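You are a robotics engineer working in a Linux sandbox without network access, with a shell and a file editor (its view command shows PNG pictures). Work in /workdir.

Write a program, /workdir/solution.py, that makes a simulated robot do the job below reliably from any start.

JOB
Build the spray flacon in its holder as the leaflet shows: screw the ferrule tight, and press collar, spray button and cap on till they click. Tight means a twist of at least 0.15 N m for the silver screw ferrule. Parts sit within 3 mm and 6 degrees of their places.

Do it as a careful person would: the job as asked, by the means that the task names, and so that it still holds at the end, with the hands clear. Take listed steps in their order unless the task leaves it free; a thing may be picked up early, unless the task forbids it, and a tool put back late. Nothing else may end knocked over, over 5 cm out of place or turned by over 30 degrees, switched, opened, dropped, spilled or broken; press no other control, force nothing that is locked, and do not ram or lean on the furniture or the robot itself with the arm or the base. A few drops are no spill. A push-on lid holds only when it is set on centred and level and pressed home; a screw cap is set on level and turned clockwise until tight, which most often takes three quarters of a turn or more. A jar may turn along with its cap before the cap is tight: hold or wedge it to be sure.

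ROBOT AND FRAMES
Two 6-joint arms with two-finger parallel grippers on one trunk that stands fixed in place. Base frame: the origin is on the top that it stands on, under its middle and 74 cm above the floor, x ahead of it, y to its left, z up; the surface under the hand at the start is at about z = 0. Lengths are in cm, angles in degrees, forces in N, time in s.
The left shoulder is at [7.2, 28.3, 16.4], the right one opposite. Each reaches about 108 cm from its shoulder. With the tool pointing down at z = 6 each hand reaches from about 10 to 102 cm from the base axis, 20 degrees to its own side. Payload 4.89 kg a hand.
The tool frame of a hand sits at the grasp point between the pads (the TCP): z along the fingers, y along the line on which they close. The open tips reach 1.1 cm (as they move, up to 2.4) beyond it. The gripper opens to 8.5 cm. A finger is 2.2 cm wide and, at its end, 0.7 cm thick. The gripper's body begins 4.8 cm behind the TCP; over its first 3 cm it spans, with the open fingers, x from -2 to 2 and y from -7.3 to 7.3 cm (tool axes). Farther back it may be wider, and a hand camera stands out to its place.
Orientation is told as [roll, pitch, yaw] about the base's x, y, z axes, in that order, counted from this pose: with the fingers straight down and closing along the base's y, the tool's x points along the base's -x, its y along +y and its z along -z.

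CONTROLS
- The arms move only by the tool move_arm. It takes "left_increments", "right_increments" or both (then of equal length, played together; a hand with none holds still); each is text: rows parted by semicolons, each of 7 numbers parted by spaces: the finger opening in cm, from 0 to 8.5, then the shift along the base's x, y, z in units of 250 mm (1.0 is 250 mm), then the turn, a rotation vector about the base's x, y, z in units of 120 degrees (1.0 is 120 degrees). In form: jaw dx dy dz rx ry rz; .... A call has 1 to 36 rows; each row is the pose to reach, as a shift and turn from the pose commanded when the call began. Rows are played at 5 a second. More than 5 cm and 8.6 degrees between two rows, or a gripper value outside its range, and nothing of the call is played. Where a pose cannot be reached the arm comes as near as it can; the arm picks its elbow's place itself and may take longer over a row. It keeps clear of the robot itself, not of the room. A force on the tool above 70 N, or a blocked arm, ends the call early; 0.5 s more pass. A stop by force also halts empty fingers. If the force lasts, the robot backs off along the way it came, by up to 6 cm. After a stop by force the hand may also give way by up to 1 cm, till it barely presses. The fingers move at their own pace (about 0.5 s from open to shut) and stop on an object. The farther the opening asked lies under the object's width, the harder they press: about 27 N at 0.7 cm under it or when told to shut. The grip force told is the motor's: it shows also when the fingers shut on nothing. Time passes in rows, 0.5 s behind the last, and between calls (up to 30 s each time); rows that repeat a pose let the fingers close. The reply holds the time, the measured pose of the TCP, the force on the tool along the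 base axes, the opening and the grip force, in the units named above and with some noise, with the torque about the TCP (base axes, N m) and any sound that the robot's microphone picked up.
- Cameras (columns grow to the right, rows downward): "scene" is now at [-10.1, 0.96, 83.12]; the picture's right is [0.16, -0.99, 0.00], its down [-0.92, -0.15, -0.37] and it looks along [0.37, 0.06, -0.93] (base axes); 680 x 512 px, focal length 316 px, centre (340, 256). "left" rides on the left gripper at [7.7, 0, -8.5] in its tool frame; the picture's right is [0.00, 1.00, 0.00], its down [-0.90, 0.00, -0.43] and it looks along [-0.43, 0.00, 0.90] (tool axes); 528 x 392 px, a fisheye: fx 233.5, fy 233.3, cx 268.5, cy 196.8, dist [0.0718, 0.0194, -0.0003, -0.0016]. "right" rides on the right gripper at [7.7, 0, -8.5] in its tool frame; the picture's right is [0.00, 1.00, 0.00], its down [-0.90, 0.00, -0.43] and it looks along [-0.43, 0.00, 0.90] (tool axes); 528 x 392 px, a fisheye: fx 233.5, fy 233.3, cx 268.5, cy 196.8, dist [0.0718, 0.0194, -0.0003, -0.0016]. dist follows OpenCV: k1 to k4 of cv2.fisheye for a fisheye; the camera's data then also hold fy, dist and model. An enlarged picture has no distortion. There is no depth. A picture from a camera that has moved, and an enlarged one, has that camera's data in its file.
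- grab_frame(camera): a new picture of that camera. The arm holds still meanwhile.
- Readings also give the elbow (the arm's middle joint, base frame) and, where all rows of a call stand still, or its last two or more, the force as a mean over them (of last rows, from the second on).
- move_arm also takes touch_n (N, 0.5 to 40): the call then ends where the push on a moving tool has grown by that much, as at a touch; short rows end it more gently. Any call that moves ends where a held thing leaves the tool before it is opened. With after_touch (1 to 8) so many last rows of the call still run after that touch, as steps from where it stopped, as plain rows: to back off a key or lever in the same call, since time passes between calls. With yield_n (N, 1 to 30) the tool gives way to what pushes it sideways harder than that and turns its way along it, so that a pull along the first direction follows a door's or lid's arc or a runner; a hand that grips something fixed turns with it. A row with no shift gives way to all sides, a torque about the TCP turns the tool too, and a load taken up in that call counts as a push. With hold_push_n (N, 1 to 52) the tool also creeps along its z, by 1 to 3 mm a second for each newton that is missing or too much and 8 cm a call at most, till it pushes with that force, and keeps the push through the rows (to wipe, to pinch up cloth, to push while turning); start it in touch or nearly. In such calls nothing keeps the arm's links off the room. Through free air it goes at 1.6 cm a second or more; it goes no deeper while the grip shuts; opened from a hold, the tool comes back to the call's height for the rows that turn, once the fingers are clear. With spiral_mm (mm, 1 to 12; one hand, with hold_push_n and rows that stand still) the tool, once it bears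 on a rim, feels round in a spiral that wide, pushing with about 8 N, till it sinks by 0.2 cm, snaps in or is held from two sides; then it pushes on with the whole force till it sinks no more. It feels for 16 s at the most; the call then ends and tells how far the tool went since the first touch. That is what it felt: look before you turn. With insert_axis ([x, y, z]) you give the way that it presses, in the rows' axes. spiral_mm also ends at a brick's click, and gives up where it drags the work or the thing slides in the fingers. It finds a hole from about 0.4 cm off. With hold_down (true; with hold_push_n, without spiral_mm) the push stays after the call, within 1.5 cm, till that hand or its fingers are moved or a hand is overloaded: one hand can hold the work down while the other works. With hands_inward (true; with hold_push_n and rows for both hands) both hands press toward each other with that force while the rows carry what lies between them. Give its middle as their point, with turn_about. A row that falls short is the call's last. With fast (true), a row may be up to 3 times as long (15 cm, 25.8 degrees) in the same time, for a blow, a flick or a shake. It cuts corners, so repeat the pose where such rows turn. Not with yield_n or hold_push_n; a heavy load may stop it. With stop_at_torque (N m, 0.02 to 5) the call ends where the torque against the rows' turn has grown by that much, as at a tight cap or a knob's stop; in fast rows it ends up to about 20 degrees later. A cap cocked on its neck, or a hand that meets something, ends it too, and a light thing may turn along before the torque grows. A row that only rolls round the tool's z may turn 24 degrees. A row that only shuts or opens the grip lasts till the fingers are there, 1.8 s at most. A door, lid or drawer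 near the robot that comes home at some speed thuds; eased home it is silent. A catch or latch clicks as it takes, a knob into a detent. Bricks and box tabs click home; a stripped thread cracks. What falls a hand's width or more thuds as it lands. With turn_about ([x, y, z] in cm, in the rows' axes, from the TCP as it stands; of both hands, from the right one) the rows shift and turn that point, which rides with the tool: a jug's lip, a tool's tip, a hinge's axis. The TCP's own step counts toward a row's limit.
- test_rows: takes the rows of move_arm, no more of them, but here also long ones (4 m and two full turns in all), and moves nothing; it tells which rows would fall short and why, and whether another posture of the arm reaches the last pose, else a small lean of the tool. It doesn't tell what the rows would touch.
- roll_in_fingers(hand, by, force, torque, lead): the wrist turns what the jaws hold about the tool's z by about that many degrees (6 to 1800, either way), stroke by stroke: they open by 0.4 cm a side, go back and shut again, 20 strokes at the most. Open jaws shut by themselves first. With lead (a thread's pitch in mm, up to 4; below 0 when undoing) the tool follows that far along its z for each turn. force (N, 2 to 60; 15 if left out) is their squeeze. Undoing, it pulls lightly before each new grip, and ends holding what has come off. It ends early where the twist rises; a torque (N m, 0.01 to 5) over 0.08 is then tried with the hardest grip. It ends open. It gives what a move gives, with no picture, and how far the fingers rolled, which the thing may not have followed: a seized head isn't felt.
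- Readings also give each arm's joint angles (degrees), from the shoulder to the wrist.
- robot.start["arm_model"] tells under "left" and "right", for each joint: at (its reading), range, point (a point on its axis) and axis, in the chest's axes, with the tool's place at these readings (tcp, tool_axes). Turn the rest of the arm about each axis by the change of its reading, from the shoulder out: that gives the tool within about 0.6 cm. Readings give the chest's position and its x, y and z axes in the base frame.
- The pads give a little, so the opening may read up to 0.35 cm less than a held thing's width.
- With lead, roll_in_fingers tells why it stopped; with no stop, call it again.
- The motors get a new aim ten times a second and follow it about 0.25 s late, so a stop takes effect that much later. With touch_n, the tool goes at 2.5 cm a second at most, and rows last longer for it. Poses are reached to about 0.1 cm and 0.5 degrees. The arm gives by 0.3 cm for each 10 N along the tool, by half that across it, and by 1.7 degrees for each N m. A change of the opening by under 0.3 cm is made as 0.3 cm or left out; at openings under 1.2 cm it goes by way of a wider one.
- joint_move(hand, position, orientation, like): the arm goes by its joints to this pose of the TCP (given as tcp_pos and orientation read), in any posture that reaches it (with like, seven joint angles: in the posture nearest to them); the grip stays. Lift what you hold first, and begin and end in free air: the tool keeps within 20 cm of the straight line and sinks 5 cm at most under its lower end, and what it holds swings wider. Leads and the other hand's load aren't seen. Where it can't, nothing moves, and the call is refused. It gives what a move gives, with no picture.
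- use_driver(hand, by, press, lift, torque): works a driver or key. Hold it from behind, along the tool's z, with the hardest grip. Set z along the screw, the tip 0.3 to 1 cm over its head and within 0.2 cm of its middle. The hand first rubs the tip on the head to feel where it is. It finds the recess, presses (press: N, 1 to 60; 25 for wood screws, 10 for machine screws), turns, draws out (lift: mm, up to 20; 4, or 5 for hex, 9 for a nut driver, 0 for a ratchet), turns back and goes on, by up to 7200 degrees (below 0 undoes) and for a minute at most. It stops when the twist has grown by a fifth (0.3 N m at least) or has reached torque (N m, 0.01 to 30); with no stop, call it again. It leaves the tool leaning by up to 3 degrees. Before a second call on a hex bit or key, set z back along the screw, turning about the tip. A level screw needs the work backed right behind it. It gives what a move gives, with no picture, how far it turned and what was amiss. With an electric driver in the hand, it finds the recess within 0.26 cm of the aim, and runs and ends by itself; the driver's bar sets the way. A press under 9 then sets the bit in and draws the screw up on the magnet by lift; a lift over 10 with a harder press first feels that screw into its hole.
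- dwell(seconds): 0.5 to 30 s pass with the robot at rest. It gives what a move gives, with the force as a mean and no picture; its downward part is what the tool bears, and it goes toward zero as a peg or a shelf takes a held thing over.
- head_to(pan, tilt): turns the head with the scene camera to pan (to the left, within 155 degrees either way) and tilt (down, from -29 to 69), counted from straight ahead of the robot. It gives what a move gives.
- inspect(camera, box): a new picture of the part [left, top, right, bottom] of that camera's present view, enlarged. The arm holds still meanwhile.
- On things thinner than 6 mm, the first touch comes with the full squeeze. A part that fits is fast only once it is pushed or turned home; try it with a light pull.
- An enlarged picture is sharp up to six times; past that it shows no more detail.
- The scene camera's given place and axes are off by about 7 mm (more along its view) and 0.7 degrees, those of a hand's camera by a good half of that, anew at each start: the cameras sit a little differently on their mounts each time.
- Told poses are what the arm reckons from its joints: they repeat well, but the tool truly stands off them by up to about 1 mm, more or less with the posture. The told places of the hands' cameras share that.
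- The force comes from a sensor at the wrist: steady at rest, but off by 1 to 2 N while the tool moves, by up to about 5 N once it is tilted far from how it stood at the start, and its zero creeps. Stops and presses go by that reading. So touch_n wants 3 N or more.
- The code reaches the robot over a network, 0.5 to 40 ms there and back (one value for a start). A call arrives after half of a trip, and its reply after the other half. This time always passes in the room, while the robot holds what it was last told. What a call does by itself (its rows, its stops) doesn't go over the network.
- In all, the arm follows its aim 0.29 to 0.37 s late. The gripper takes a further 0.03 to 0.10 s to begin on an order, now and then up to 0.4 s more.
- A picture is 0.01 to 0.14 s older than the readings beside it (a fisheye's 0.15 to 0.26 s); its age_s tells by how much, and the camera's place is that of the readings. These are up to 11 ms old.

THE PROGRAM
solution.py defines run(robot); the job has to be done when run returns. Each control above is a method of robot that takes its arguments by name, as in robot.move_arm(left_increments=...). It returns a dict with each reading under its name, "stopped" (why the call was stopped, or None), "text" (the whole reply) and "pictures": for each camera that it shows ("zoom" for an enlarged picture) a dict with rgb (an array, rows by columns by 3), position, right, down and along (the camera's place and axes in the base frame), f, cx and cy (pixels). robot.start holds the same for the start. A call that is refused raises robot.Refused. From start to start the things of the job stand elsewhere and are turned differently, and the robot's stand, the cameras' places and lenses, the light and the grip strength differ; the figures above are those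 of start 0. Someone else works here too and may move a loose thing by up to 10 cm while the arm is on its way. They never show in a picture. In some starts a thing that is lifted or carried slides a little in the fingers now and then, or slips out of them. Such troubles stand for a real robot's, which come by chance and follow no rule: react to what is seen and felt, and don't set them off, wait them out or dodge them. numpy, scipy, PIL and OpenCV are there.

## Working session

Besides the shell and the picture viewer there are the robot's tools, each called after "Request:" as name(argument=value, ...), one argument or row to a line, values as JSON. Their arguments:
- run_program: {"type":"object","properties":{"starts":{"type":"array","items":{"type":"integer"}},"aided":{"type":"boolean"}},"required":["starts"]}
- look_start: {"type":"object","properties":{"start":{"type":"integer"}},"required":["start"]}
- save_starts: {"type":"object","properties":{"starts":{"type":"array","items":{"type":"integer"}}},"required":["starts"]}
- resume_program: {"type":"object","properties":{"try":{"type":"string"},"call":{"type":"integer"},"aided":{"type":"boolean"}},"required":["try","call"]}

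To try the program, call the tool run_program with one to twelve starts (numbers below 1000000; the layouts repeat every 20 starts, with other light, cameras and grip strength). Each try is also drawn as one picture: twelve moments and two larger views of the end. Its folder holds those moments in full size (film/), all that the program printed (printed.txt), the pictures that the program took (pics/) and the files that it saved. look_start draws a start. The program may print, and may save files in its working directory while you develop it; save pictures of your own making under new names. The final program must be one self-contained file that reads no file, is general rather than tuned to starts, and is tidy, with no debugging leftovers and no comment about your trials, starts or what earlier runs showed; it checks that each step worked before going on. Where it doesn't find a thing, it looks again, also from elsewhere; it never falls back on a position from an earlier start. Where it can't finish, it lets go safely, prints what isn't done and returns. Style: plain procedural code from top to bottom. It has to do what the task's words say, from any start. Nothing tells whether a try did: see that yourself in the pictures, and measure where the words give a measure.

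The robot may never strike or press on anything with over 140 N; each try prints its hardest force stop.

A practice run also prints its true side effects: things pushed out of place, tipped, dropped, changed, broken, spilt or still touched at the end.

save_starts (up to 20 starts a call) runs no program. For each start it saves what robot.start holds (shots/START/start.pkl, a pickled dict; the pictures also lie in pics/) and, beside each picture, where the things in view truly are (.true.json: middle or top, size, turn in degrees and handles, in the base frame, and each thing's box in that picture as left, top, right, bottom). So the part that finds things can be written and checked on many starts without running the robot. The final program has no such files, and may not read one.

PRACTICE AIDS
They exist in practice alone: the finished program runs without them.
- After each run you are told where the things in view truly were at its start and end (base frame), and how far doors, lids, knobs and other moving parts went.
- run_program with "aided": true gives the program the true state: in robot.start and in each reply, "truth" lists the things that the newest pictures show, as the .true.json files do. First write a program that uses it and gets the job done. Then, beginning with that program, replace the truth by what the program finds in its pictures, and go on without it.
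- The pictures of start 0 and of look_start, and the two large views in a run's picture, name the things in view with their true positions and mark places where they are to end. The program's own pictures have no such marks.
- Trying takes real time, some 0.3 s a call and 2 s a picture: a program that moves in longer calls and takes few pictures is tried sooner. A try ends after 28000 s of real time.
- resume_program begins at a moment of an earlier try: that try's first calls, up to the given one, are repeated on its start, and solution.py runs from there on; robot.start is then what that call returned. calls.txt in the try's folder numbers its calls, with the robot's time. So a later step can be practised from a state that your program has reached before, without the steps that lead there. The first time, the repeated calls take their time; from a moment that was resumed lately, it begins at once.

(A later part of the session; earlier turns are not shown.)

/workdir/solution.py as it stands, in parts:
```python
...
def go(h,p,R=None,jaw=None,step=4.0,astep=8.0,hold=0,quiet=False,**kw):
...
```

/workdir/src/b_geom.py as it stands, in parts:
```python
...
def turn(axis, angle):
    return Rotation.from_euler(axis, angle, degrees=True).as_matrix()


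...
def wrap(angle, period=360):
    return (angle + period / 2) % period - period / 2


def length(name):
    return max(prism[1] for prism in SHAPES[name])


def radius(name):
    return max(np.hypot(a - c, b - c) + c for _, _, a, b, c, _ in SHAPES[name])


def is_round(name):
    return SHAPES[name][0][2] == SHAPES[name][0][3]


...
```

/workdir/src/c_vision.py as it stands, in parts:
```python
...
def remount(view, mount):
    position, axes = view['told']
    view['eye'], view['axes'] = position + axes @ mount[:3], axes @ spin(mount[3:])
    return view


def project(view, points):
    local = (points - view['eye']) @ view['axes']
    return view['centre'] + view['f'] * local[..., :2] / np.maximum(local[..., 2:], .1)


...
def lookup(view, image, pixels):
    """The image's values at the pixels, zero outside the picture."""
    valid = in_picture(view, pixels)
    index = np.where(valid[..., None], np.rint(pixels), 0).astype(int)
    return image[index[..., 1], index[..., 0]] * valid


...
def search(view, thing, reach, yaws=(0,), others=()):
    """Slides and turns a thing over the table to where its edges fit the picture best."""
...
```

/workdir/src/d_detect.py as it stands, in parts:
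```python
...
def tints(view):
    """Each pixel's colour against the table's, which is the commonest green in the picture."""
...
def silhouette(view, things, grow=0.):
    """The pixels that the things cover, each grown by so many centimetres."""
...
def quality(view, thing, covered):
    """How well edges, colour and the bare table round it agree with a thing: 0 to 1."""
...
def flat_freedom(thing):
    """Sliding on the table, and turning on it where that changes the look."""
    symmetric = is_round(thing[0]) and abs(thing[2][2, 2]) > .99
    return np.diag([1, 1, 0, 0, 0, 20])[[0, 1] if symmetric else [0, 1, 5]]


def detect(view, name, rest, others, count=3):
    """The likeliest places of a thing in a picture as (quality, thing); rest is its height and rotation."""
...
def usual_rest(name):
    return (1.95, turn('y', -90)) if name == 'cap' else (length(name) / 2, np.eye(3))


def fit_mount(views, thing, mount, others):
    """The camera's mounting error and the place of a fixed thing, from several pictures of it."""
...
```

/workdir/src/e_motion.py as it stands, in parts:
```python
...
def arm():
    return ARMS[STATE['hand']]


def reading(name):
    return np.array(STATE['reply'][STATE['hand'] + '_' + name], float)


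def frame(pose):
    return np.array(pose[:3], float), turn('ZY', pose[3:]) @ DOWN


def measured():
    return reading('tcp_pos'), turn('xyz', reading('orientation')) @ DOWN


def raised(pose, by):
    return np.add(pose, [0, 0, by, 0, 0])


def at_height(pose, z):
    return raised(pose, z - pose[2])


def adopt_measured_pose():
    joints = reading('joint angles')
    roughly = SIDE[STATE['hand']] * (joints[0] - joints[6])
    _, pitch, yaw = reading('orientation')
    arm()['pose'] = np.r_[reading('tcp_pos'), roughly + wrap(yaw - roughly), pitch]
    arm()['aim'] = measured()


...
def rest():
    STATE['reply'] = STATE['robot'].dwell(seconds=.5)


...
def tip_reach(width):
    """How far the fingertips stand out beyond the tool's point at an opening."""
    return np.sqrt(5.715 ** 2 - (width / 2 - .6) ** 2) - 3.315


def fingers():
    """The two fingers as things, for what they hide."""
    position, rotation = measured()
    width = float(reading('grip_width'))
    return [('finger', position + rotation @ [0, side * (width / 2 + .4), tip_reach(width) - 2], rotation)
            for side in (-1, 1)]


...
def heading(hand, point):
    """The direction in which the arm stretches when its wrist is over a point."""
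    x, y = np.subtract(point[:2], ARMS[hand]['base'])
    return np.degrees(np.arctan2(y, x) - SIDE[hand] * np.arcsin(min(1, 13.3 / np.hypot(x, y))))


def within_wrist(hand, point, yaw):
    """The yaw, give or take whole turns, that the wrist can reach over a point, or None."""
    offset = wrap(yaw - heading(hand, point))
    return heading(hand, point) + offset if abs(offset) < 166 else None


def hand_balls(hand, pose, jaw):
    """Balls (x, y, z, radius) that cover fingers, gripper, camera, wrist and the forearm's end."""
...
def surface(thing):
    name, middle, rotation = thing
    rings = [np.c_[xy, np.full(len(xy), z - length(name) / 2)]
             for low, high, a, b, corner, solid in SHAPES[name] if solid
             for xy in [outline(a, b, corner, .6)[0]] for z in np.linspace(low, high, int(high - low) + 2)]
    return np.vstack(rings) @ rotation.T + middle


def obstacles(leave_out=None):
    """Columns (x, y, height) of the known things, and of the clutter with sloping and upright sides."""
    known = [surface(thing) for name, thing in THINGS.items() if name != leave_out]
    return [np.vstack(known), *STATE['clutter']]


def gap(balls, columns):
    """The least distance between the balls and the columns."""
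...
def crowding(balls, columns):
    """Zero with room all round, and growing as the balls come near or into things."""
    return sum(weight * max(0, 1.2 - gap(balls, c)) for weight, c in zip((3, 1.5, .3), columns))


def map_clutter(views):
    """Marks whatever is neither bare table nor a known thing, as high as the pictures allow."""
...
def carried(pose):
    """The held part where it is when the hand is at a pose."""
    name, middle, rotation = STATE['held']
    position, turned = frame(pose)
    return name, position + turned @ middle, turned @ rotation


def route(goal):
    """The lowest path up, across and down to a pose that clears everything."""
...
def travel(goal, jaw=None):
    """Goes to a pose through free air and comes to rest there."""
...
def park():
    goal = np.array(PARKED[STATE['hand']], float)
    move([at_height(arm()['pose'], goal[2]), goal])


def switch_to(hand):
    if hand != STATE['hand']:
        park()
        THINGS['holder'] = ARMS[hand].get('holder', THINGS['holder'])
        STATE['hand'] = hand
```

View /workdir/pics/m.png

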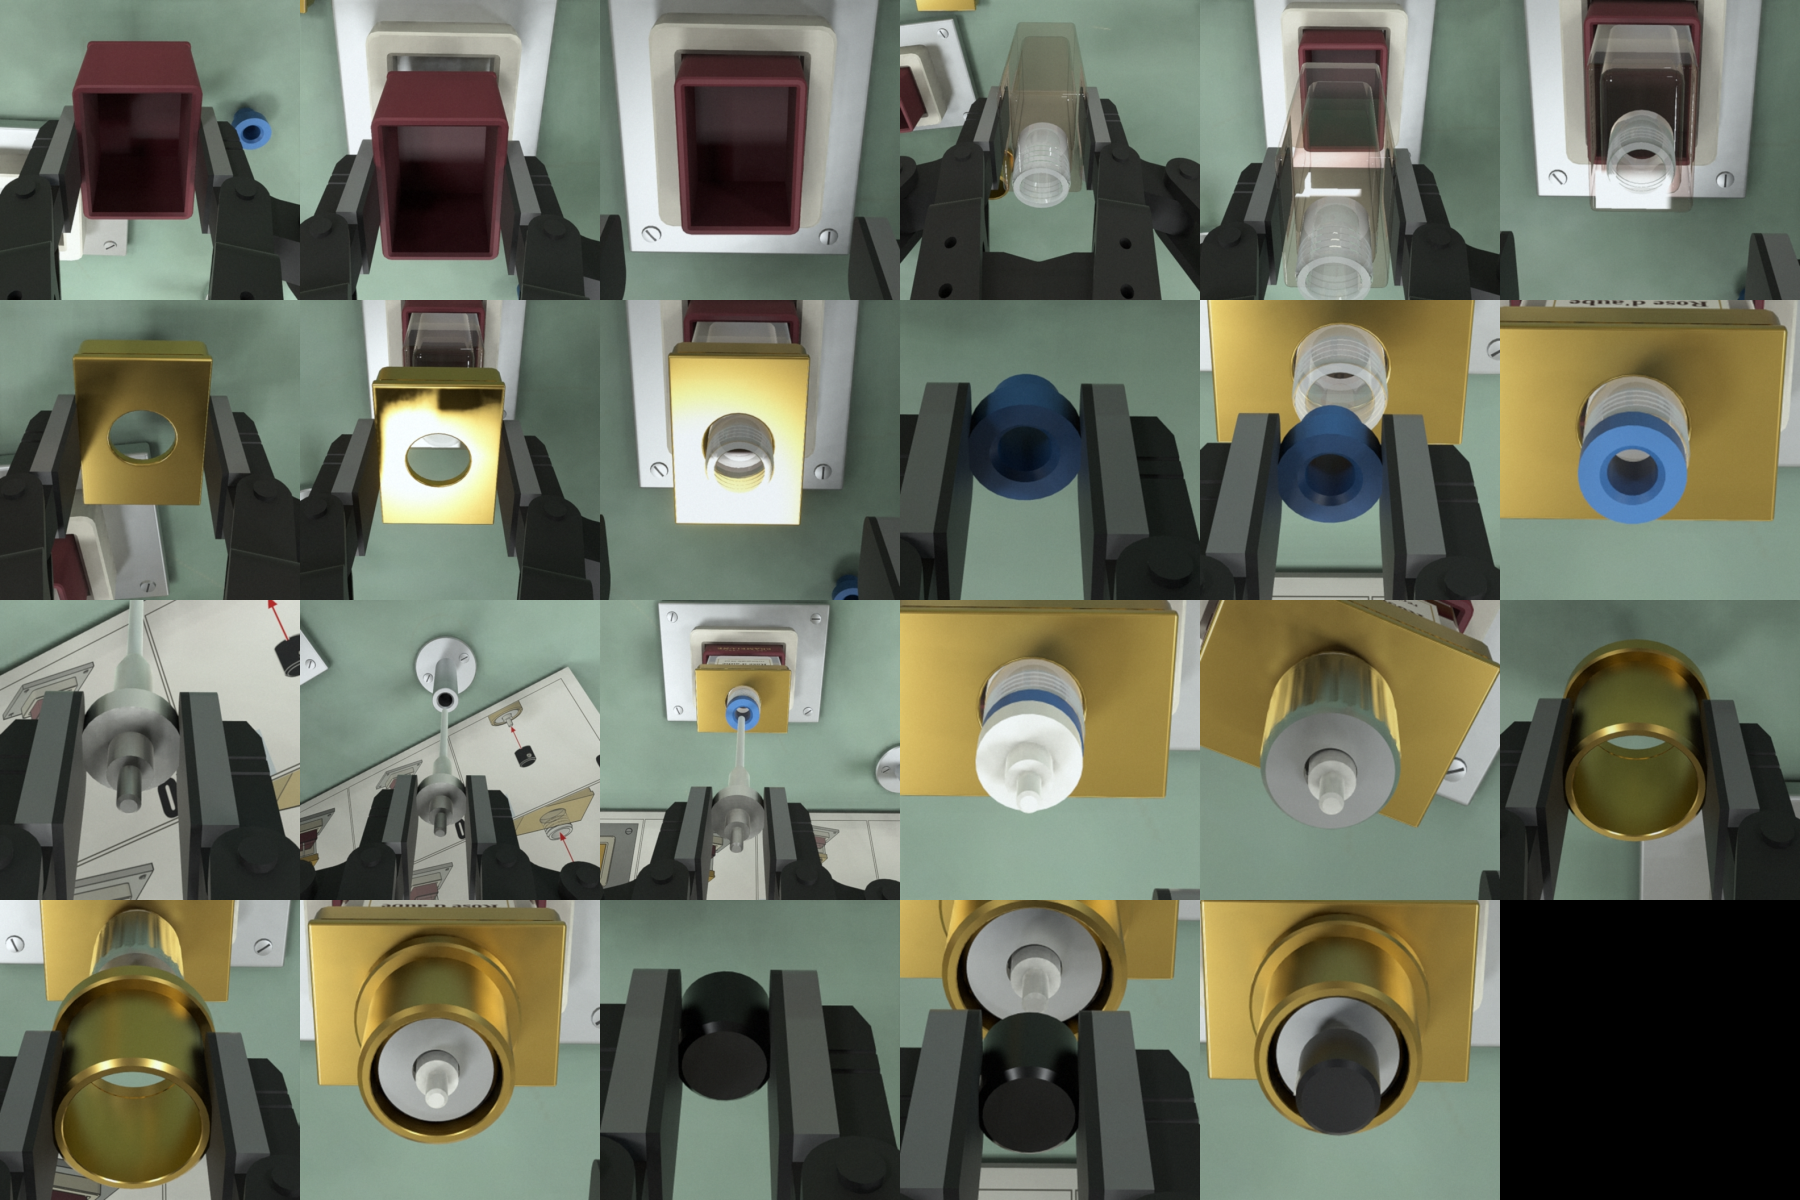

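```bash
cd /workdir && cat > src/f_find.py <<'E'


# ---------------------------------------------------------------- looking round

def all_but(*names):
    return [thing for name, thing in THINGS.items() if name not in names]


def yaw_of(thing):
    """The direction of a standing thing's long side, or that in which a lying thing's foot points."""
    rotation = thing[2]
    x, y, _ = rotation[:, 0] if abs(rotation[2, 2]) > .7 else -rotation[:, 2]
    return np.degrees(np.arctan2(y, x))


def upright(thing):
    return thing[2][2, 2] > .95


def overview(x, y, z=36):
    travel([x, y, z, 0, 0], jaw=8.5)
    return look(np.array([x - 2, y, 0]), 125)


def best_sighting(views, name):
    """Where the pictures agree best that a thing is, or None."""
    found = [item for view in views for item in detect(view, name, usual_rest(name), all_but(name))]
    found = [(score, thing) for score, thing in found if score > .42]

    def support(item):
        return item[0] + .15 * sum(s for s, t in found if np.linalg.norm(t[1] - item[1][1]) < 1.5)

    return max(found, key=support)[1] if found else None


def calibrate():
    """Measures the holder and the working hand's camera together, from four sides."""
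    holder = THINGS['holder']
    x, y = holder[1][:2]
    views = []
    for dx, dy, yaw in ((-2, -5, 0), (-2, 5, 0), (0, 0, 90), (0, 0, -90)):
        point = np.array([x + dx, y + dy, max(15, stack_top() + 6)])
        if not travel([*point, heading(STATE['hand'], point) + wrap(yaw - heading(STATE['hand'], point)), 0], 8.5):
            continue
        views.append(look(holder[1], 85))
    if len(views) < 3:
        raise RuntimeError('the holder cannot be reached')
    others = all_but('holder')
    starts = [search(view, holder, 1.5, others=others)[1][1] for view in views]
    holder = 'holder', np.mean(starts, axis=0), holder[2]
    score, mount, holder = fit_mount(views, holder, arm()['mount'], others)
    if score < .4:
        raise RuntimeError('the holder is not seen clearly')
    arm()['mount'] = mount
    arm()['holder'] = THINGS['holder'] = holder


def survey():
    """Finds the holder, the pump's stand and the loose parts, and maps everything else."""
    views = [overview(x, y) for x, y in SURVEY]
    spare = list(WIDER_SURVEY)
    for name in ('holder', 'sleeve', 'cap', 'plate', 'collar', 'insert', 'stand', 'flacon', 'ferrule', 'button'):
        thing = best_sighting(views, name)
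        while thing is None and spare:
            views.append(overview(*spare.pop(0), z=32))
            thing = best_sighting(views[-1:], name)
        if thing is None and name in ('holder', 'stand'):
            raise RuntimeError('the %s is not to be seen' % name)
        if thing is not None:
            THINGS[name] = thing
        if name == 'stand':
            THINGS['pump'] = pump_in_stand()
        if name == 'holder':
            map_clutter(views)
            calibrate()
            views = [remount(view, arm()['mount']) for view in views]
    map_clutter(views)


def pump_in_stand():
    return 'pump', np.r_[THINGS['stand'][1][:2], PUMP_FOOT + length('pump') / 2], np.eye(3)


def search_for(name, near=None):
    """Looks for a part that is not where it was: first round that place, then everywhere."""
    THINGS.pop(name, None)
    places = SURVEY + WIDER_SURVEY
    if near is not None:
        places = [(max(near[0], 20), near[1])] + sorted(places, key=lambda p: np.linalg.norm(p - near[:2]))
    for x, y in places:
        if not reachable(route(np.array([x, y, 30, 0, 0.]))):
            continue
        thing = best_sighting([overview(x, y, 30)], name)
        if thing is not None:
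            THINGS[name] = thing
            return
    raise RuntimeError('the %s is not to be found' % name)


def sight(view, name):
    """A part's exact place in a close picture: where it is expected, or elsewhere in it, or None."""
    others = all_but(name) + fingers()
    if name == 'pump':
        stand = search(view, THINGS['stand'], 1., others=all_but('stand'))[1]
        THINGS['stand'] = refine(view, stand, flat_freedom(stand), all_but('stand'))[1]
        return refine(view, pump_in_stand(), flat_freedom(stand), all_but(name), reach=.08)[1]
    thing = THINGS[name]
    freedom = flat_freedom(thing)
    thing = search(view, thing, .8, (-6, -3, 0, 3, 6) if len(freedom) > 2 else (0,), others)[1]
    thing = refine(view, thing, freedom, others)[1]
    if quality(view, thing, silhouette(view, others, .3)) > .42:
        return thing
    found = detect(view, name, usual_rest(name), others)
    return found[0][1] if found and found[0][0] > .45 else None


def ring_harmonic(view, thing, radii, height, order, image):
    """The angle at which a pattern with so many repeats round a thing's axis peaks, and its strength."""
    name, middle, rotation = thing
    angles = np.radians(np.arange(0, 360, 3))
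    ring = np.c_[np.cos(angles), np.sin(angles), 0 * angles]
    points = np.array([r * ring + [0, 0, height - length(name) / 2] for r in radii]) @ rotation.T + middle
    wave = (lookup(view, image, project(view, points)).mean(0) * np.exp(1j * order * angles)).mean()
    return np.degrees(np.angle(wave)) / order, abs(wave)


def nozzle_direction(view, button):
    """The direction of the light nozzle on the button's side, or None if it faces away."""
    _, middle, _ = button
    towards = view['eye'] - middle
    angles = np.degrees(np.arctan2(towards[1], towards[0])) + np.arange(-75, 76)
    light = view['root'].min(2)

    def band(z, spread):
        around = np.radians(angles[:, None] + np.linspace(-spread, spread, 5))
        points = np.dstack([.7 * np.cos(around), .7 * np.sin(around), np.full(around.shape, z - .66)]) + middle
        return lookup(view, light, project(view, points)).mean(1)

    contrast = (band(.82, 7) + band(.95, 14) + band(1.06, 7)) / 3 - np.maximum(band(.4, 10), band(.55, 10))
    if contrast.max() < 1.:
        return None
    peak = (contrast > contrast.max() / 2) & (abs(angles - angles[contrast.argmax()]) < 30)
    return np.average(angles[peak], weights=contrast[peak])
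E
cat > src/g_pick.py <<'E'


# ---------------------------------------------------------------- picking up

def grip_width(name, across=0):
    """The width between the pads; across is 0 or 180 for a flat part's narrow way, else its wide way."""
    prism = max((p for p in SHAPES[name] if p[5] and p[1] > TIPS[name] + .1), key=lambda p: p[2])
    return 2 * (prism[3] if across % 180 == 0 else prism[2])


def grasp_pose(thing, yaw, width):
    name, middle, _ = thing
    tips = middle[2] - length(name) / 2 + TIPS[name] if upright(thing) else max(.3, middle[2] - 1.2)
    return np.array([middle[0], middle[1], tips + tip_reach(width), yaw, 0])


def grasps(hand, thing):
    """The ways to take a part from above as (cost, pose, width), cheapest first."""
    name = thing[0]
    columns = obstacles(name)
    if is_round(name) and upright(thing):
        ways = [(yaw, grip_width(name), 0) for yaw in range(0, 360, 15)]
    else:
        ways = [(yaw_of(thing) + across, grip_width(name, across), .8 * (across % 180 > 0))
                for across in ((0, 90, 180, 270) if upright(thing) else (0, 180))]
    options = []
    for yaw, width, cost in ways:
        yaw = within_wrist(hand, thing[1], yaw)
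        if yaw is not None:
            pose = grasp_pose(thing, yaw, width)
            cost += crowding(hand_balls(hand, pose, width + 1.4), columns)
            options.append((cost + abs(yaw - ARMS[hand]['pose'][3]) / 1000, pose, width))
    return sorted(options, key=lambda option: option[0])


def hover_over(pose, thing):
    return at_height(pose, max(pose[2] + 3, surface(thing)[:, 2].max() + 5.5))


def choose_grasp(thing):
    """The best grasp that an arm can reach; the other arm takes over where it does clearly better."""
    options = [(cost + .7 * (hand != STATE['hand']), hand, pose, width)
               for hand in ARMS for cost, pose, width in grasps(hand, thing)[:12]]
    options.sort(key=lambda option: option[0])
    for limit in (options[0][0] + 1, np.inf):
        for hand in dict.fromkeys(option[1] for option in options):
            for cost, _, pose, width in [o for o in options if o[1] == hand and o[0] < limit]:
                switch_to(hand)
                if reachable(route(hover_over(pose, thing)) + [pose]):
                    if 'holder' not in arm():
                        calibrate()
                    return pose, width
    raise RuntimeError('the %s is out of reach' % thing[0])


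def approach(name):
    """Brings a hand over a part and measures the part from there; returns the grasp's pose and width."""
    for _ in range(6):
        if name not in THINGS:
            search_for(name)
        expected = THINGS[name]
        pose, width = choose_grasp(expected)
        travel(hover_over(pose, expected), jaw=width + 1.4)
        thing = sight(look(expected[1], 110), name)
        if thing is None:
            search_for(name, expected[1])
            continue
        THINGS[name] = thing
        turned = 0 if is_round(name) and upright(thing) else wrap(yaw_of(thing) - yaw_of(expected), 180)
        if np.linalg.norm(thing[1] - expected[1]) < 1.2 and abs(turned) < 12:
            return grasp_pose(thing, pose[3] + turned, width), width
    raise RuntimeError('the %s cannot be made out' % name)


def holds(width):
    return abs(reading('grip_width') - width) < .4 and reading('grip_force') > 8


def close_on(thing, pose, width, back=(0, 0, 1)):
    """Goes in to a grasp against the direction back and shuts the fingers; True if they hold the part."""
    name, middle, rotation = thing
    away = np.r_[back, 0, 0]
    depth = np.max((surface(thing) - pose[:3]) @ back) + tip_reach(width) + .6
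    move([pose + away * depth])
    if move([pose], step=.5, touch_n=6):
        move(jaw=0, hold=2)
        if holds(width):
            position, turned = measured()
            STATE['held'] = name, (middle - position) @ turned * [1, 0, 1], turned.T @ rotation
            STATE['width'] = width
            del THINGS[name]
            return True
    move(jaw=width + 1.4, hold=2)
    move([pose + away * (depth + 2)])
    return False


def let_go(back=(0, 0, 1)):
    """Opens the fingers where the part stands and draws them clear of it."""
    thing = THINGS[STATE['held'][0]] = carried(arm()['pose'])
    STATE['held'] = None
    move(jaw=STATE['width'] + 1.4, hold=2)
    depth = np.max((surface(thing) - arm()['pose'][:3]) @ back) + 4.5
    move([arm()['pose'] + np.r_[back, 0, 0] * depth], hold=2)


def still_held():
    """False, with the part noted as lost, if it has left the fingers."""
    if STATE['held'] and not holds(STATE['width']):
        STATE['lost_at'] = arm()['pose'][:3]
        STATE['held'] = None
    return STATE['held'] is not None


def pose_for(middle, yaw, pitch=0):
    """The hand's pose that brings the held part's middle to a point."""
    return np.r_[middle - frame([0, 0, 0, yaw, pitch])[1] @ STATE['held'][1], yaw, pitch]


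def set_down(pose, back=(0, 0, 1)):
    """Lowers the held part till it stands on the table and lets go."""
    pose = raised(pose, -surface(carried(pose))[:, 2].min())
    if travel(raised(pose, 1)) and still_held():
        move([raised(pose, -.3)], step=.3, touch_n=4)
        let_go(back)


# ---------------------------------------------------------------- standing a lying part up

def tipping_ways(hand, thing, columns):
    """Ways to take a lying part aslant and stand it on its foot, as (cost, grasp, pose at the end)."""
    name, middle, rotation = thing
    width = grip_width(name)
    grip_point = middle + .15 * length(name) * rotation[:, 2]
    ways = []
    for across, pitch, after in ((0, -30, 60), (180, 60, -30)):
        yaw = within_wrist(hand, middle, yaw_of(thing) + across)
        if yaw is None:
            continue
        grasp, end = [np.r_[point - (tip_reach(width) - 1.2) * frame([0, 0, 0, yaw, p])[1][:, 2], yaw, p]
                      for point, p in ((grip_point, pitch), (np.r_[middle[:2], .65 * length(name)], after))]
        ways.append((sum(crowding(hand_balls(hand, p, width + 1.4), columns) for p in (grasp, end)), grasp, end))
    return ways


def tipping_path(grasp, end):
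    before, after = [p - np.r_[6 * frame(p)[1][:, 2], 0, 0] for p in (grasp, end)]
    return route(before) + [grasp, raised(grasp, 5), raised(end, 4), end, after, raised(after, 6)]


def roomy_places(thing):
    """The lying part at the places and headings where it can be tipped up, the best first."""
    name, middle, rotation = thing
    hand, columns = STATE['hand'], obstacles(name)
    places = []
    for x in range(22, 47, 6):
        for y in range(-30, 31, 6):
            if min(gap(np.array([[x, y, 0, 7.]]), c) for c in columns) < 0:
                continue
            for yaw in (0, 90, 180, 270):
                laid = name, np.array([x, y, middle[2]]), turn('z', heading(hand, (x, y)) + yaw - yaw_of(thing)) @ rotation
                stretch = abs(np.linalg.norm(laid[1][:2] - ARMS[hand]['base']) - 48)
                places += [(cost + stretch / 100 + np.linalg.norm(laid[1] - middle) / 200, laid, grasp, end)
                           for cost, grasp, end in tipping_ways(hand, laid, columns) if cost < .1]
    return sorted(places, key=lambda place: place[0])


def foot_end_checked(thing):
    """The lying cap, turned end for end if the end that faces the camera is not the one assumed."""
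    name, middle, rotation = thing
    pose = arm()['pose']
    travel(pose - np.r_[turn('z', pose[3]) @ [4, 0, 0], 0, 0])
    view = look(middle, 70)
    facing = np.sign((view['eye'] - middle) @ rotation[:, 2])
    tints(view)

    def brightness(radii):
        face = [[r * np.cos(a), r * np.sin(a), facing * length(name) / 2] for r in radii for a in range(25)]
        return np.median(lookup(view, view['tints'][..., 2], project(view, face @ rotation.T + middle)))

    open_end = brightness((.2, .5, .8)) < -1.15
    if open_end == (facing > 0):
        thing = name, middle, turn('z', 180) @ rotation
    return refine(view, thing, flat_freedom(thing), all_but(name))[1]


def stand_up(name, pose, width):
    """Tips the lying part under the hand onto its foot, or first lays it where there is room for that."""
    thing = THINGS[name] = foot_end_checked(THINGS[name])
    for cost, grasp, end in sorted(tipping_ways(STATE['hand'], thing, obstacles(name)), key=lambda way: way[0]):
        path = tipping_path(grasp, end)
        if cost < .3 and reachable(path):
            travel(path[2], jaw=width + 1.4)
            if close_on(thing, grasp, width, -frame(grasp)[1][:, 2]):
                move([raised(grasp, 5), raised(end, 4)])
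                if still_held():
                    set_down(end, -frame(end)[1][:, 2])
            move([raised(arm()['pose'], 6)])
            if name in THINGS and upright(THINGS[name]):
                THINGS[name] = name, np.r_[THINGS[name][1][:2], length(name) / 2], np.eye(3)
            return
    for _, laid, grasp, end in roomy_places(thing)[:25]:
        yaw = within_wrist(STATE['hand'], laid[1], pose[3] + yaw_of(laid) - yaw_of(thing))
        if yaw is not None and reachable(tipping_path(grasp, end)):
            travel(hover_over(pose, thing))
            if close_on(thing, pose, width):
                set_down(pose_for(laid[1], yaw))
            if name in THINGS:
                THINGS[name] = name, np.r_[THINGS[name][1][:2], thing[1][2]], turn('z', yaw_of(THINGS[name]) - yaw_of(thing)) @ thing[2]
            return
    raise RuntimeError('there is no room to stand the %s up' % name)


def find_mark(name):
    """Sets the standing button's or cap's rotation by its nozzle or its flower."""
    start = arm()['pose']
    for turned in (0, 120, -120, 60, -60, 180):
        if turned:
            yaw = within_wrist(STATE['hand'], start, start[3] + turned)
            pose = np.r_[start[:3], yaw or 0, 0]
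            while crowding(hand_balls(STATE['hand'], pose, arm()['jaw']), obstacles(name)) > 1 and pose[2] < 20:
                pose = raised(pose, 3)
            if yaw is None or not reachable(route(pose)):
                continue
            travel(pose)
        view = look(THINGS[name][1], 44)
        thing = name, THINGS[name][1], np.eye(3)
        thing = refine(view, thing, flat_freedom(thing), all_but(name))[1]
        if name == 'cap':
            angle = ring_harmonic(view, thing, (.6, .75, .9), length(name), 6, view['root'][..., 1])[0]
        else:
            angle = nozzle_direction(view, thing)
        if angle is not None:
            THINGS[name] = name, THINGS[name][1], turn('z', angle)
            return
    raise RuntimeError('the nozzle is not to be seen')


def pick_up(name):
    """Takes a part from above, upright; False if this go did not end with it in the fingers."""
    pose, width = approach(name)
    if not upright(THINGS[name]):
        stand_up(name, pose, width)
        return False
    if name in ('button', 'cap'):
        find_mark(name)
        travel(hover_over(pose, THINGS[name]))
    if not close_on(THINGS[name], pose, width):
        return False
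    move([raised(pose, 9 if name == 'pump' else 1.5)], step=2)
    return still_held()
E
cat > src/h_build.py <<'E'


# ---------------------------------------------------------------- building

def stack_top():
    return max([length('holder')] + [SEATS[name] + length(name) for name in STATE['built']])


def seated(name, yaw=None):
    """The part at its place on what is built so far."""
    holder = THINGS['holder']
    shift, turned = STATE['lean']
    yaw = yaw_of(holder) + turned if yaw is None else yaw
    return name, np.r_[holder[1][:2] + shift, SEATS[name] + length(name) / 2], turn('z', yaw)


def placing_pose(name):
    """The hand's pose that puts the held part on its seat, turned as the leaflet shows it."""
    hand, target = STATE['hand'], seated(name)
    own = yaw_of(carried([0, 0, 0, 0, 0]))
    front = 180 + wrap(yaw_of(target) - 90, 180)
    if name == 'ferrule':
        yaws = [heading(hand, target[1]) + 160]
    elif name == 'button':
        yaws = front - own + np.array([0, 3, -3, 6, -6, 15, -15])
    elif name == 'cap':
        yaws = front - own + np.arange(0, 360, 60)
    elif is_round(name):
        yaws = np.arange(0, 360, 30)
    else:
        yaws = yaw_of(target) - own + np.array([0, 180])
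    columns = obstacles('holder')
    options = []
    for rank, yaw in enumerate(yaws):
        yaw = within_wrist(hand, target[1], yaw)
        if yaw is not None:
            pose = pose_for(target[1], yaw)
            cost = crowding(hand_balls(hand, raised(pose, 1), STATE['width'] + 1.4), columns)
            options.append((rank if name == 'button' else cost + abs(yaw - arm()['pose'][3]) / 1000, pose))
    return min(options, key=lambda option: option[0])[1]


def measure_in_hand():
    """Corrects where the part sits in the fingers, from a picture of it."""
    position, rotation = measured()
    name, middle, turned = STATE['held']
    thing = name, position + rotation @ middle, rotation @ turned
    view = look(thing[1], int(np.clip(20 * max(radius(name), length(name) / 2) + 25, 44, 120)))
    score, thing = refine(view, thing, flat_freedom(('pump', 0, np.eye(3)) if is_round(name) else thing), fingers())
    if score > .3:
        STATE['held'] = name, (thing[1] - position) @ rotation, rotation.T @ thing[2]


def sink(goal, bias):
    """Lowers the held part towards a pose, giving way to what pushes it aside; how far it stays short."""
    for force in (5, 5, 8, 8):
        move([at_height(arm()['pose'], goal[2] - .2)], step=.3, touch_n=force)
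        short = reading('tcp_pos')[2] - goal[2]
        if short < .22 or not still_held():
            break
        aside = reading('wrist_force')[:2] - bias[:2]
        move([arm()['pose'] + [*np.clip(aside / 40, -.08, .08), .15, 0, 0]])
    return short


def ease_off(bias):
    """Takes the push off after the hand has pressed by itself."""
    depth = max(0, reading('wrist_force')[2] - bias[2]) / 24
    adopt_measured_pose()
    arm()['pose'] = raised(arm()['pose'], -depth)
    arm()['aim'] = arm()['aim'][0] - [0, 0, depth], arm()['aim'][1]
    move([raised(arm()['pose'], depth)])


def press_home(goal):
    """Presses the held part down till it clicks."""
    for force in (14, 24, 34):
        if not STATE['clicked'] and still_held():
            move([at_height(arm()['pose'], goal[2] - .2 - force / 24)], step=.2, touch_n=force)
    move([at_height(arm()['pose'], reading('tcp_pos')[2] + .1)])
    return STATE['clicked']


def screw_tight(goal, bias):
    """Turns the ferrule clockwise, stroke by stroke, till the twist is well over what tight asks."""
    middle = heading(STATE['hand'], goal)
    zero = reading('torque')[2]
    for _ in range(6):
        pose = arm()['pose']
        free = move([np.r_[pose[:3], middle - 150, 0]], swing=12, hold_push_n=4, stop_at_torque=.08)
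        ease_off(bias)
        if STATE['reply']['stopped'] or arm()['pose'][3] > middle - 145:
            while arm()['pose'][3] > middle - 164 and still_held():
                rest()
                if reading('torque')[2] - zero > TIGHT:
                    return reading('tcp_pos')[2] < goal[2] + .25
                move([arm()['pose'] - [0, 0, 0, 4, 0]])
        if not still_held():
            return False
        move(jaw=STATE['width'] + 1.4, hold=1)
        pose = np.r_[seated('ferrule')[1][:2], reading('tcp_pos')[2], arm()['pose'][3], 0]
        move([pose])
        move([np.r_[pose[:3], middle + 160, 0]], swing=23)
        move(jaw=0, hold=2)
    return False


def put_on(name):
    """Sets the held part on its seat and makes it fast; True if that is done."""
    goal = placing_pose(name)
    above = stack_top() - SEATS[name]
    if not travel(raised(goal, above + 1.5)) or not still_held():
        return False
    bias = reading('wrist_force')
    measure_in_hand()
    goal = placing_pose(name)
    move([raised(goal, above + .6)], hold=1)
    STATE['clicked'] = False
    spare = {'ferrule': THREAD_LENGTH, 'collar': .2, 'button': .2, 'cap': .3}.get(name, 0)
    short = sink(raised(goal, spare), bias)
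    if short >= .22 and still_held():
        move(hold=3, hold_push_n=8, spiral_mm=3)
        ease_off(bias)
        short = sink(raised(goal, spare), bias)
    if short >= .22 or not still_held():
        return False
    if name == 'ferrule':
        return screw_tight(goal, bias)
    return press_home(goal) if name in CLICKING else True


def check_seat(name):
    """Looks at the part just let go; if it sits right, its place guides the next one."""
    expected = seated(name)
    others = [seated(below) for below in STATE['built']] + [THINGS['holder']] + fingers()
    view = look(expected[1] + [0, 0, length(name) / 2 - 1], 70)
    score, thing = refine(view, expected, flat_freedom(expected), others)
    shift = thing[1][:2] - THINGS['holder'][1][:2]
    if score < .25 or np.linalg.norm(shift) > .3:
        return False
    STATE['lean'] = shift, wrap(yaw_of(thing) - yaw_of(THINGS['holder']), 180)
    return True


def put_aside():
    """Lifts the held part off the flacon and stands it on free table, the pump in its stand."""
    name = STATE['held'][0]
    move([raised(arm()['pose'], max(1, stack_top() + 1.5 - surface(carried(arm()['pose']))[:, 2].min()))], step=1.5)
    if not still_held():
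        return
    if name == 'pump':
        goal = pose_for(pump_in_stand()[1], 0)
        travel(raised(goal, 9))
        move([goal], step=.4, touch_n=5)
        let_go()
        return
    columns = obstacles()
    poses = [pose_for(np.array([x, y, length(name) / 2]), 0) for x in range(20, 45, 4) for y in range(-28, 29, 4)]
    poses.sort(key=lambda p: np.linalg.norm(p[:2] - arm()['pose'][:2]))
    set_down(next(p for p in poses if min(gap(np.array([[*p[:2], 0, 8.]]), c) for c in columns) > 0
                  and reachable(route(p))))
    if name in THINGS:
        THINGS[name] = name, np.r_[THINGS[name][1][:2], length(name) / 2], turn('z', yaw_of(THINGS[name]))


def mount(name):
    for _ in range(8):
        if not pick_up(name):
            continue
        if put_on(name):
            let_go()
            if check_seat(name):
                THINGS[name] = seated(name)
                STATE['built'].append(name)
                return
            raise RuntimeError('the %s does not sit right' % name)
        if still_held():
            put_aside()
    raise RuntimeError('the %s does not go on' % name)


def set_up(robot):
    start = robot.start
    THINGS.clear()
    STATE.update(robot=robot, reply=start, held=None, width=0, clicked=False, built=[],
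                 lean=(np.zeros(2), 0), clutter=[np.zeros((0, 3))] * 2)
    for hand in ('left', 'right'):
        STATE['hand'] = hand
        lens = start['pictures'][hand]
        position, rotation = measured()
        camera = (lens['position'] - position) @ rotation, rotation.T @ np.c_[lens['right'], lens['down'], lens['along']]
        ARMS[hand] = {'jaw': 8.5, 'mount': np.zeros(6), 'camera': (*camera, lens),
                      'base': np.add(start['arm_model'][hand]['point'][0], start['chest position'])[:2]}
        adopt_measured_pose()
        if hand == 'left':
            park()
    move([at_height(arm()['pose'], 36)])


def run(robot):
    set_up(robot)
    try:
        survey()
        for name in ORDER:
            mount(name)
    except (RuntimeError, robot.Refused) as trouble:
        print('Stopped: %s.' % trouble)
        if still_held():
            put_aside()
    move([raised(arm()['pose'], 8)])
    missing = [name for name in ORDER if name not in STATE['built']]
    print('Not mounted: %s.' % ', '.join(missing) if missing else 'The flacon is built.')
E
python - <<'E'
import re
s=open('/workdir/src/e_motion.py').read()
s=s.replace("return [np.vstack(known), *STATE['clutter']]","return [np.vstack([np.zeros((0, 3))] + known), *STATE['clutter']]")
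open('/workdir/src/e_motion.py','w').write(s)
E
cat > dev/hooks.py <<'E'


# ================= DEV HOOKS =================
import pickle, time, sys, traceback
np.set_printoptions(suppress=True, linewidth=250, precision=2)
LOG = []
def _t(): return '%6.1f' % STATE['reply'].get('t', 0)
def _say(*a): print(_t(), *a)
def _fmt(x):
    if isinstance(x, tuple) and len(x) == 3 and isinstance(x[0], str):
        return '%s@%s y%.1f t%.1f' % (x[0], np.round(x[1], 2), yaw_of(x), np.degrees(np.arccos(np.clip(x[2][2, 2], -1, 1))))
    if isinstance(x, (tuple, list)): return '(' + ', '.join(map(_fmt, x)) + ')'
    if isinstance(x, (float, np.floating)): return '%.2f' % x
    if isinstance(x, dict): return 'view'
    return str(x)
def _trace(name, args=False):
    f = globals()[name]
    def g(*a, **k):
        r = f(*a, **k)
        _say(name, _fmt(a) if args else '', '->', _fmt(r))
        return r
    globals()[name] = g
_move = move
def move(path=(), **k):
    n0 = STATE.get('calls', 0)
    r = _move(path, **k); R = STATE['reply']; h = STATE['hand']
    extra = [l[:200] for l in R['text'].split('\n') if not l.startswith(('t:', 'left_', 'right_', 'chest', 'head ', 'left joints', 'right joints', 'truth'))]
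    extra = [l.replace('the force on the tool changed by as much as was asked', 'TOUCH').replace("the commanded pose now lies on the row's line, as far along as the tool got", '') for l in extra]
    _say('   mv', h[0], np.array(path[-1]) if len(path) else '', {a: b for a, b in k.items() if a not in ('hold', 'step', 'swing')}, '' if r else 'STOP', R[h + '_tcp_pos'], R[h + '_orientation'], 'F', R[h + '_wrist_force'], 'T', R[h + '_torque'][2], 'w', R[h + '_grip_width'], R[h + '_grip_force'], extra or '')
    return r
_look = look
def look(point, half):
    v = _look(point, half)
    LOG.append(dict(who=sys._getframe(1).f_code.co_name, told=v['told'], f=v['f'], centre=v['centre'], mount=arm()['mount'], hand=STATE['hand'], tool=measured(), width=float(reading('grip_width')),
                    things=dict(THINGS), held=STATE['held'], built=list(STATE['built']), lean=STATE['lean'], t=STATE['reply']['t'], truth=STATE.get('truth')))
    _say('look #%d' % (len(LOG) - 1), LOG[-1]['who'])
    return v
_refine = refine
def refine(view, thing, *a, **k):
    r = _refine(view, thing, *a, **k); who = sys._getframe(1).f_code.co_name
    if who != 'detect': _say('   refine', who, '%.2f' % r[0], _fmt(r[1]), 'd', r[1][1] - thing[1])
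    return r
_reachable = reachable
def reachable(path):
    r = _reachable(path)
    if not r: _say('   unreachable', STATE['hand'], path[-1])
    return r
for _n in TRACE: _trace(_n, True)
_calibrate = calibrate
def calibrate():
    _calibrate(); _say('calibrated', STATE['hand'], np.round(arm()['mount'], 3), _fmt(arm()['holder']))
_run = run
def run(robot):
    inspect = robot.inspect
    class Spy:
        start = robot.start; Refused = robot.Refused
        def __getattr__(self, n):
            f = getattr(robot, n)
            def g(**k):
                r = f(**k)
                if n == 'inspect': STATE['truth'] = r.get('truth')
                return r
            return g
    t0 = time.time(); c0 = time.process_time()
    out = sys.stdout; sys.stdout = open('trace.txt', 'w')
    try: _run(Spy())
    except Exception: traceback.print_exc(file=sys.stdout); raise
    finally:
        sys.stdout.close(); sys.stdout = out
        pickle.dump(dict(log=LOG, clutter=STATE['clutter']), open('log.pkl', 'wb'))
        print(''.join(l for l in open('trace.txt') if l.startswith(('Stopped', 'Not m', 'The fl'))).strip(), 'real %d cpu %d' % (time.time() - t0, time.process_time() - c0))
E
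cat > build.sh <<'E'
#!/bin/bash
cd /workdir
cat src/*.py > solution.py
if [ "$1" != "clean" ]; then
echo "TRACE=['best_sighting','choose_grasp','sight','nozzle_direction','ring_harmonic','foot_end_checked','sink','press_home','screw_tight','put_on','check_seat','pick_up','search_for']" >> solution.py
cat dev/hooks.py >> solution.py; fi
python -m pyflakes solution.py 2>/dev/null | head; python -c "import ast;ast.parse(open('solution.py').read())"; wc -l solution.py
E
chmod +x build.sh; ./build.sh
```

```text
1314 solution.py
```

Request:
run_program(
  starts=[40],
  aided=true,
)

```text
start 40: the program ran to its end; ended at 476 s after 334 calls; force stops 0; side effects: none; picture: runs/015_start40/film.png
truly, at the start (base frame, cm): leather sleeve middle [25.2, 13.1, 1.8], turned -178.0 degrees; square flacon middle [35.7, -6.0, 4.5], turned -8.0 degrees; gold shoulder plate middle [41.0, 0.1, 0.6], turned 173.0 degrees; blue neck insert middle [27.6, 18.5, 0.8], turned 151.0 degrees; dip tube pump middle [42.0, 20.5, 5.8], turned -90.0 degrees; silver screw ferrule middle [23.7, -8.2, 1.3], turned -94.0 degrees; gold collar middle [23.8, 0.3, 1.6], turned -23.0 degrees; black spray button middle [15.5, 6.0, 0.7], turned -8.0 degrees; walnut cap middle [37.0, -20.8, 1.9], turned 65.0 degrees; flacon leaflet middle [56.2, 7.8, 13.3], turned -90.0 degrees; red hose coupling middle [37.9, 48.5, 0.8], turned -90.0 degrees
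truly, at the end (base frame, cm): leather sleeve middle [33.0, 6.5, 2.6], turned -90.0 degrees; square flacon middle [33.0, 6.5, 5.7], turned -90.0 degrees; gold shoulder plate middle [33.0, 6.5, 8.1], turned -90.0 degrees; blue neck insert middle [33.0, 6.6, 10.0], turned 151.0 degrees; dip tube pump middle [33.0, 6.6, 7.7], turned -107.0 degrees; silver screw ferrule middle [33.0, 6.5, 10.4], turned 94.0 degrees; gold collar middle [33.0, 6.5, 10.3], turned -74.0 degrees; walnut cap middle [33.0, 6.5, 11.8], turned 89.0 degrees; flacon leaflet middle [56.2, 7.8, 13.3], turned -90.0 degrees; red hose coupling middle [37.9, 48.5, 0.8], turned -90.0 degrees; red hose coupling middle [37.9, 58.5, 0.8], turned -90.0 degrees; blue hose coupling middle [37.9, 66.5, 0.8], turned -90.0 degrees
The flacon is built. real 950 cpu 25
```

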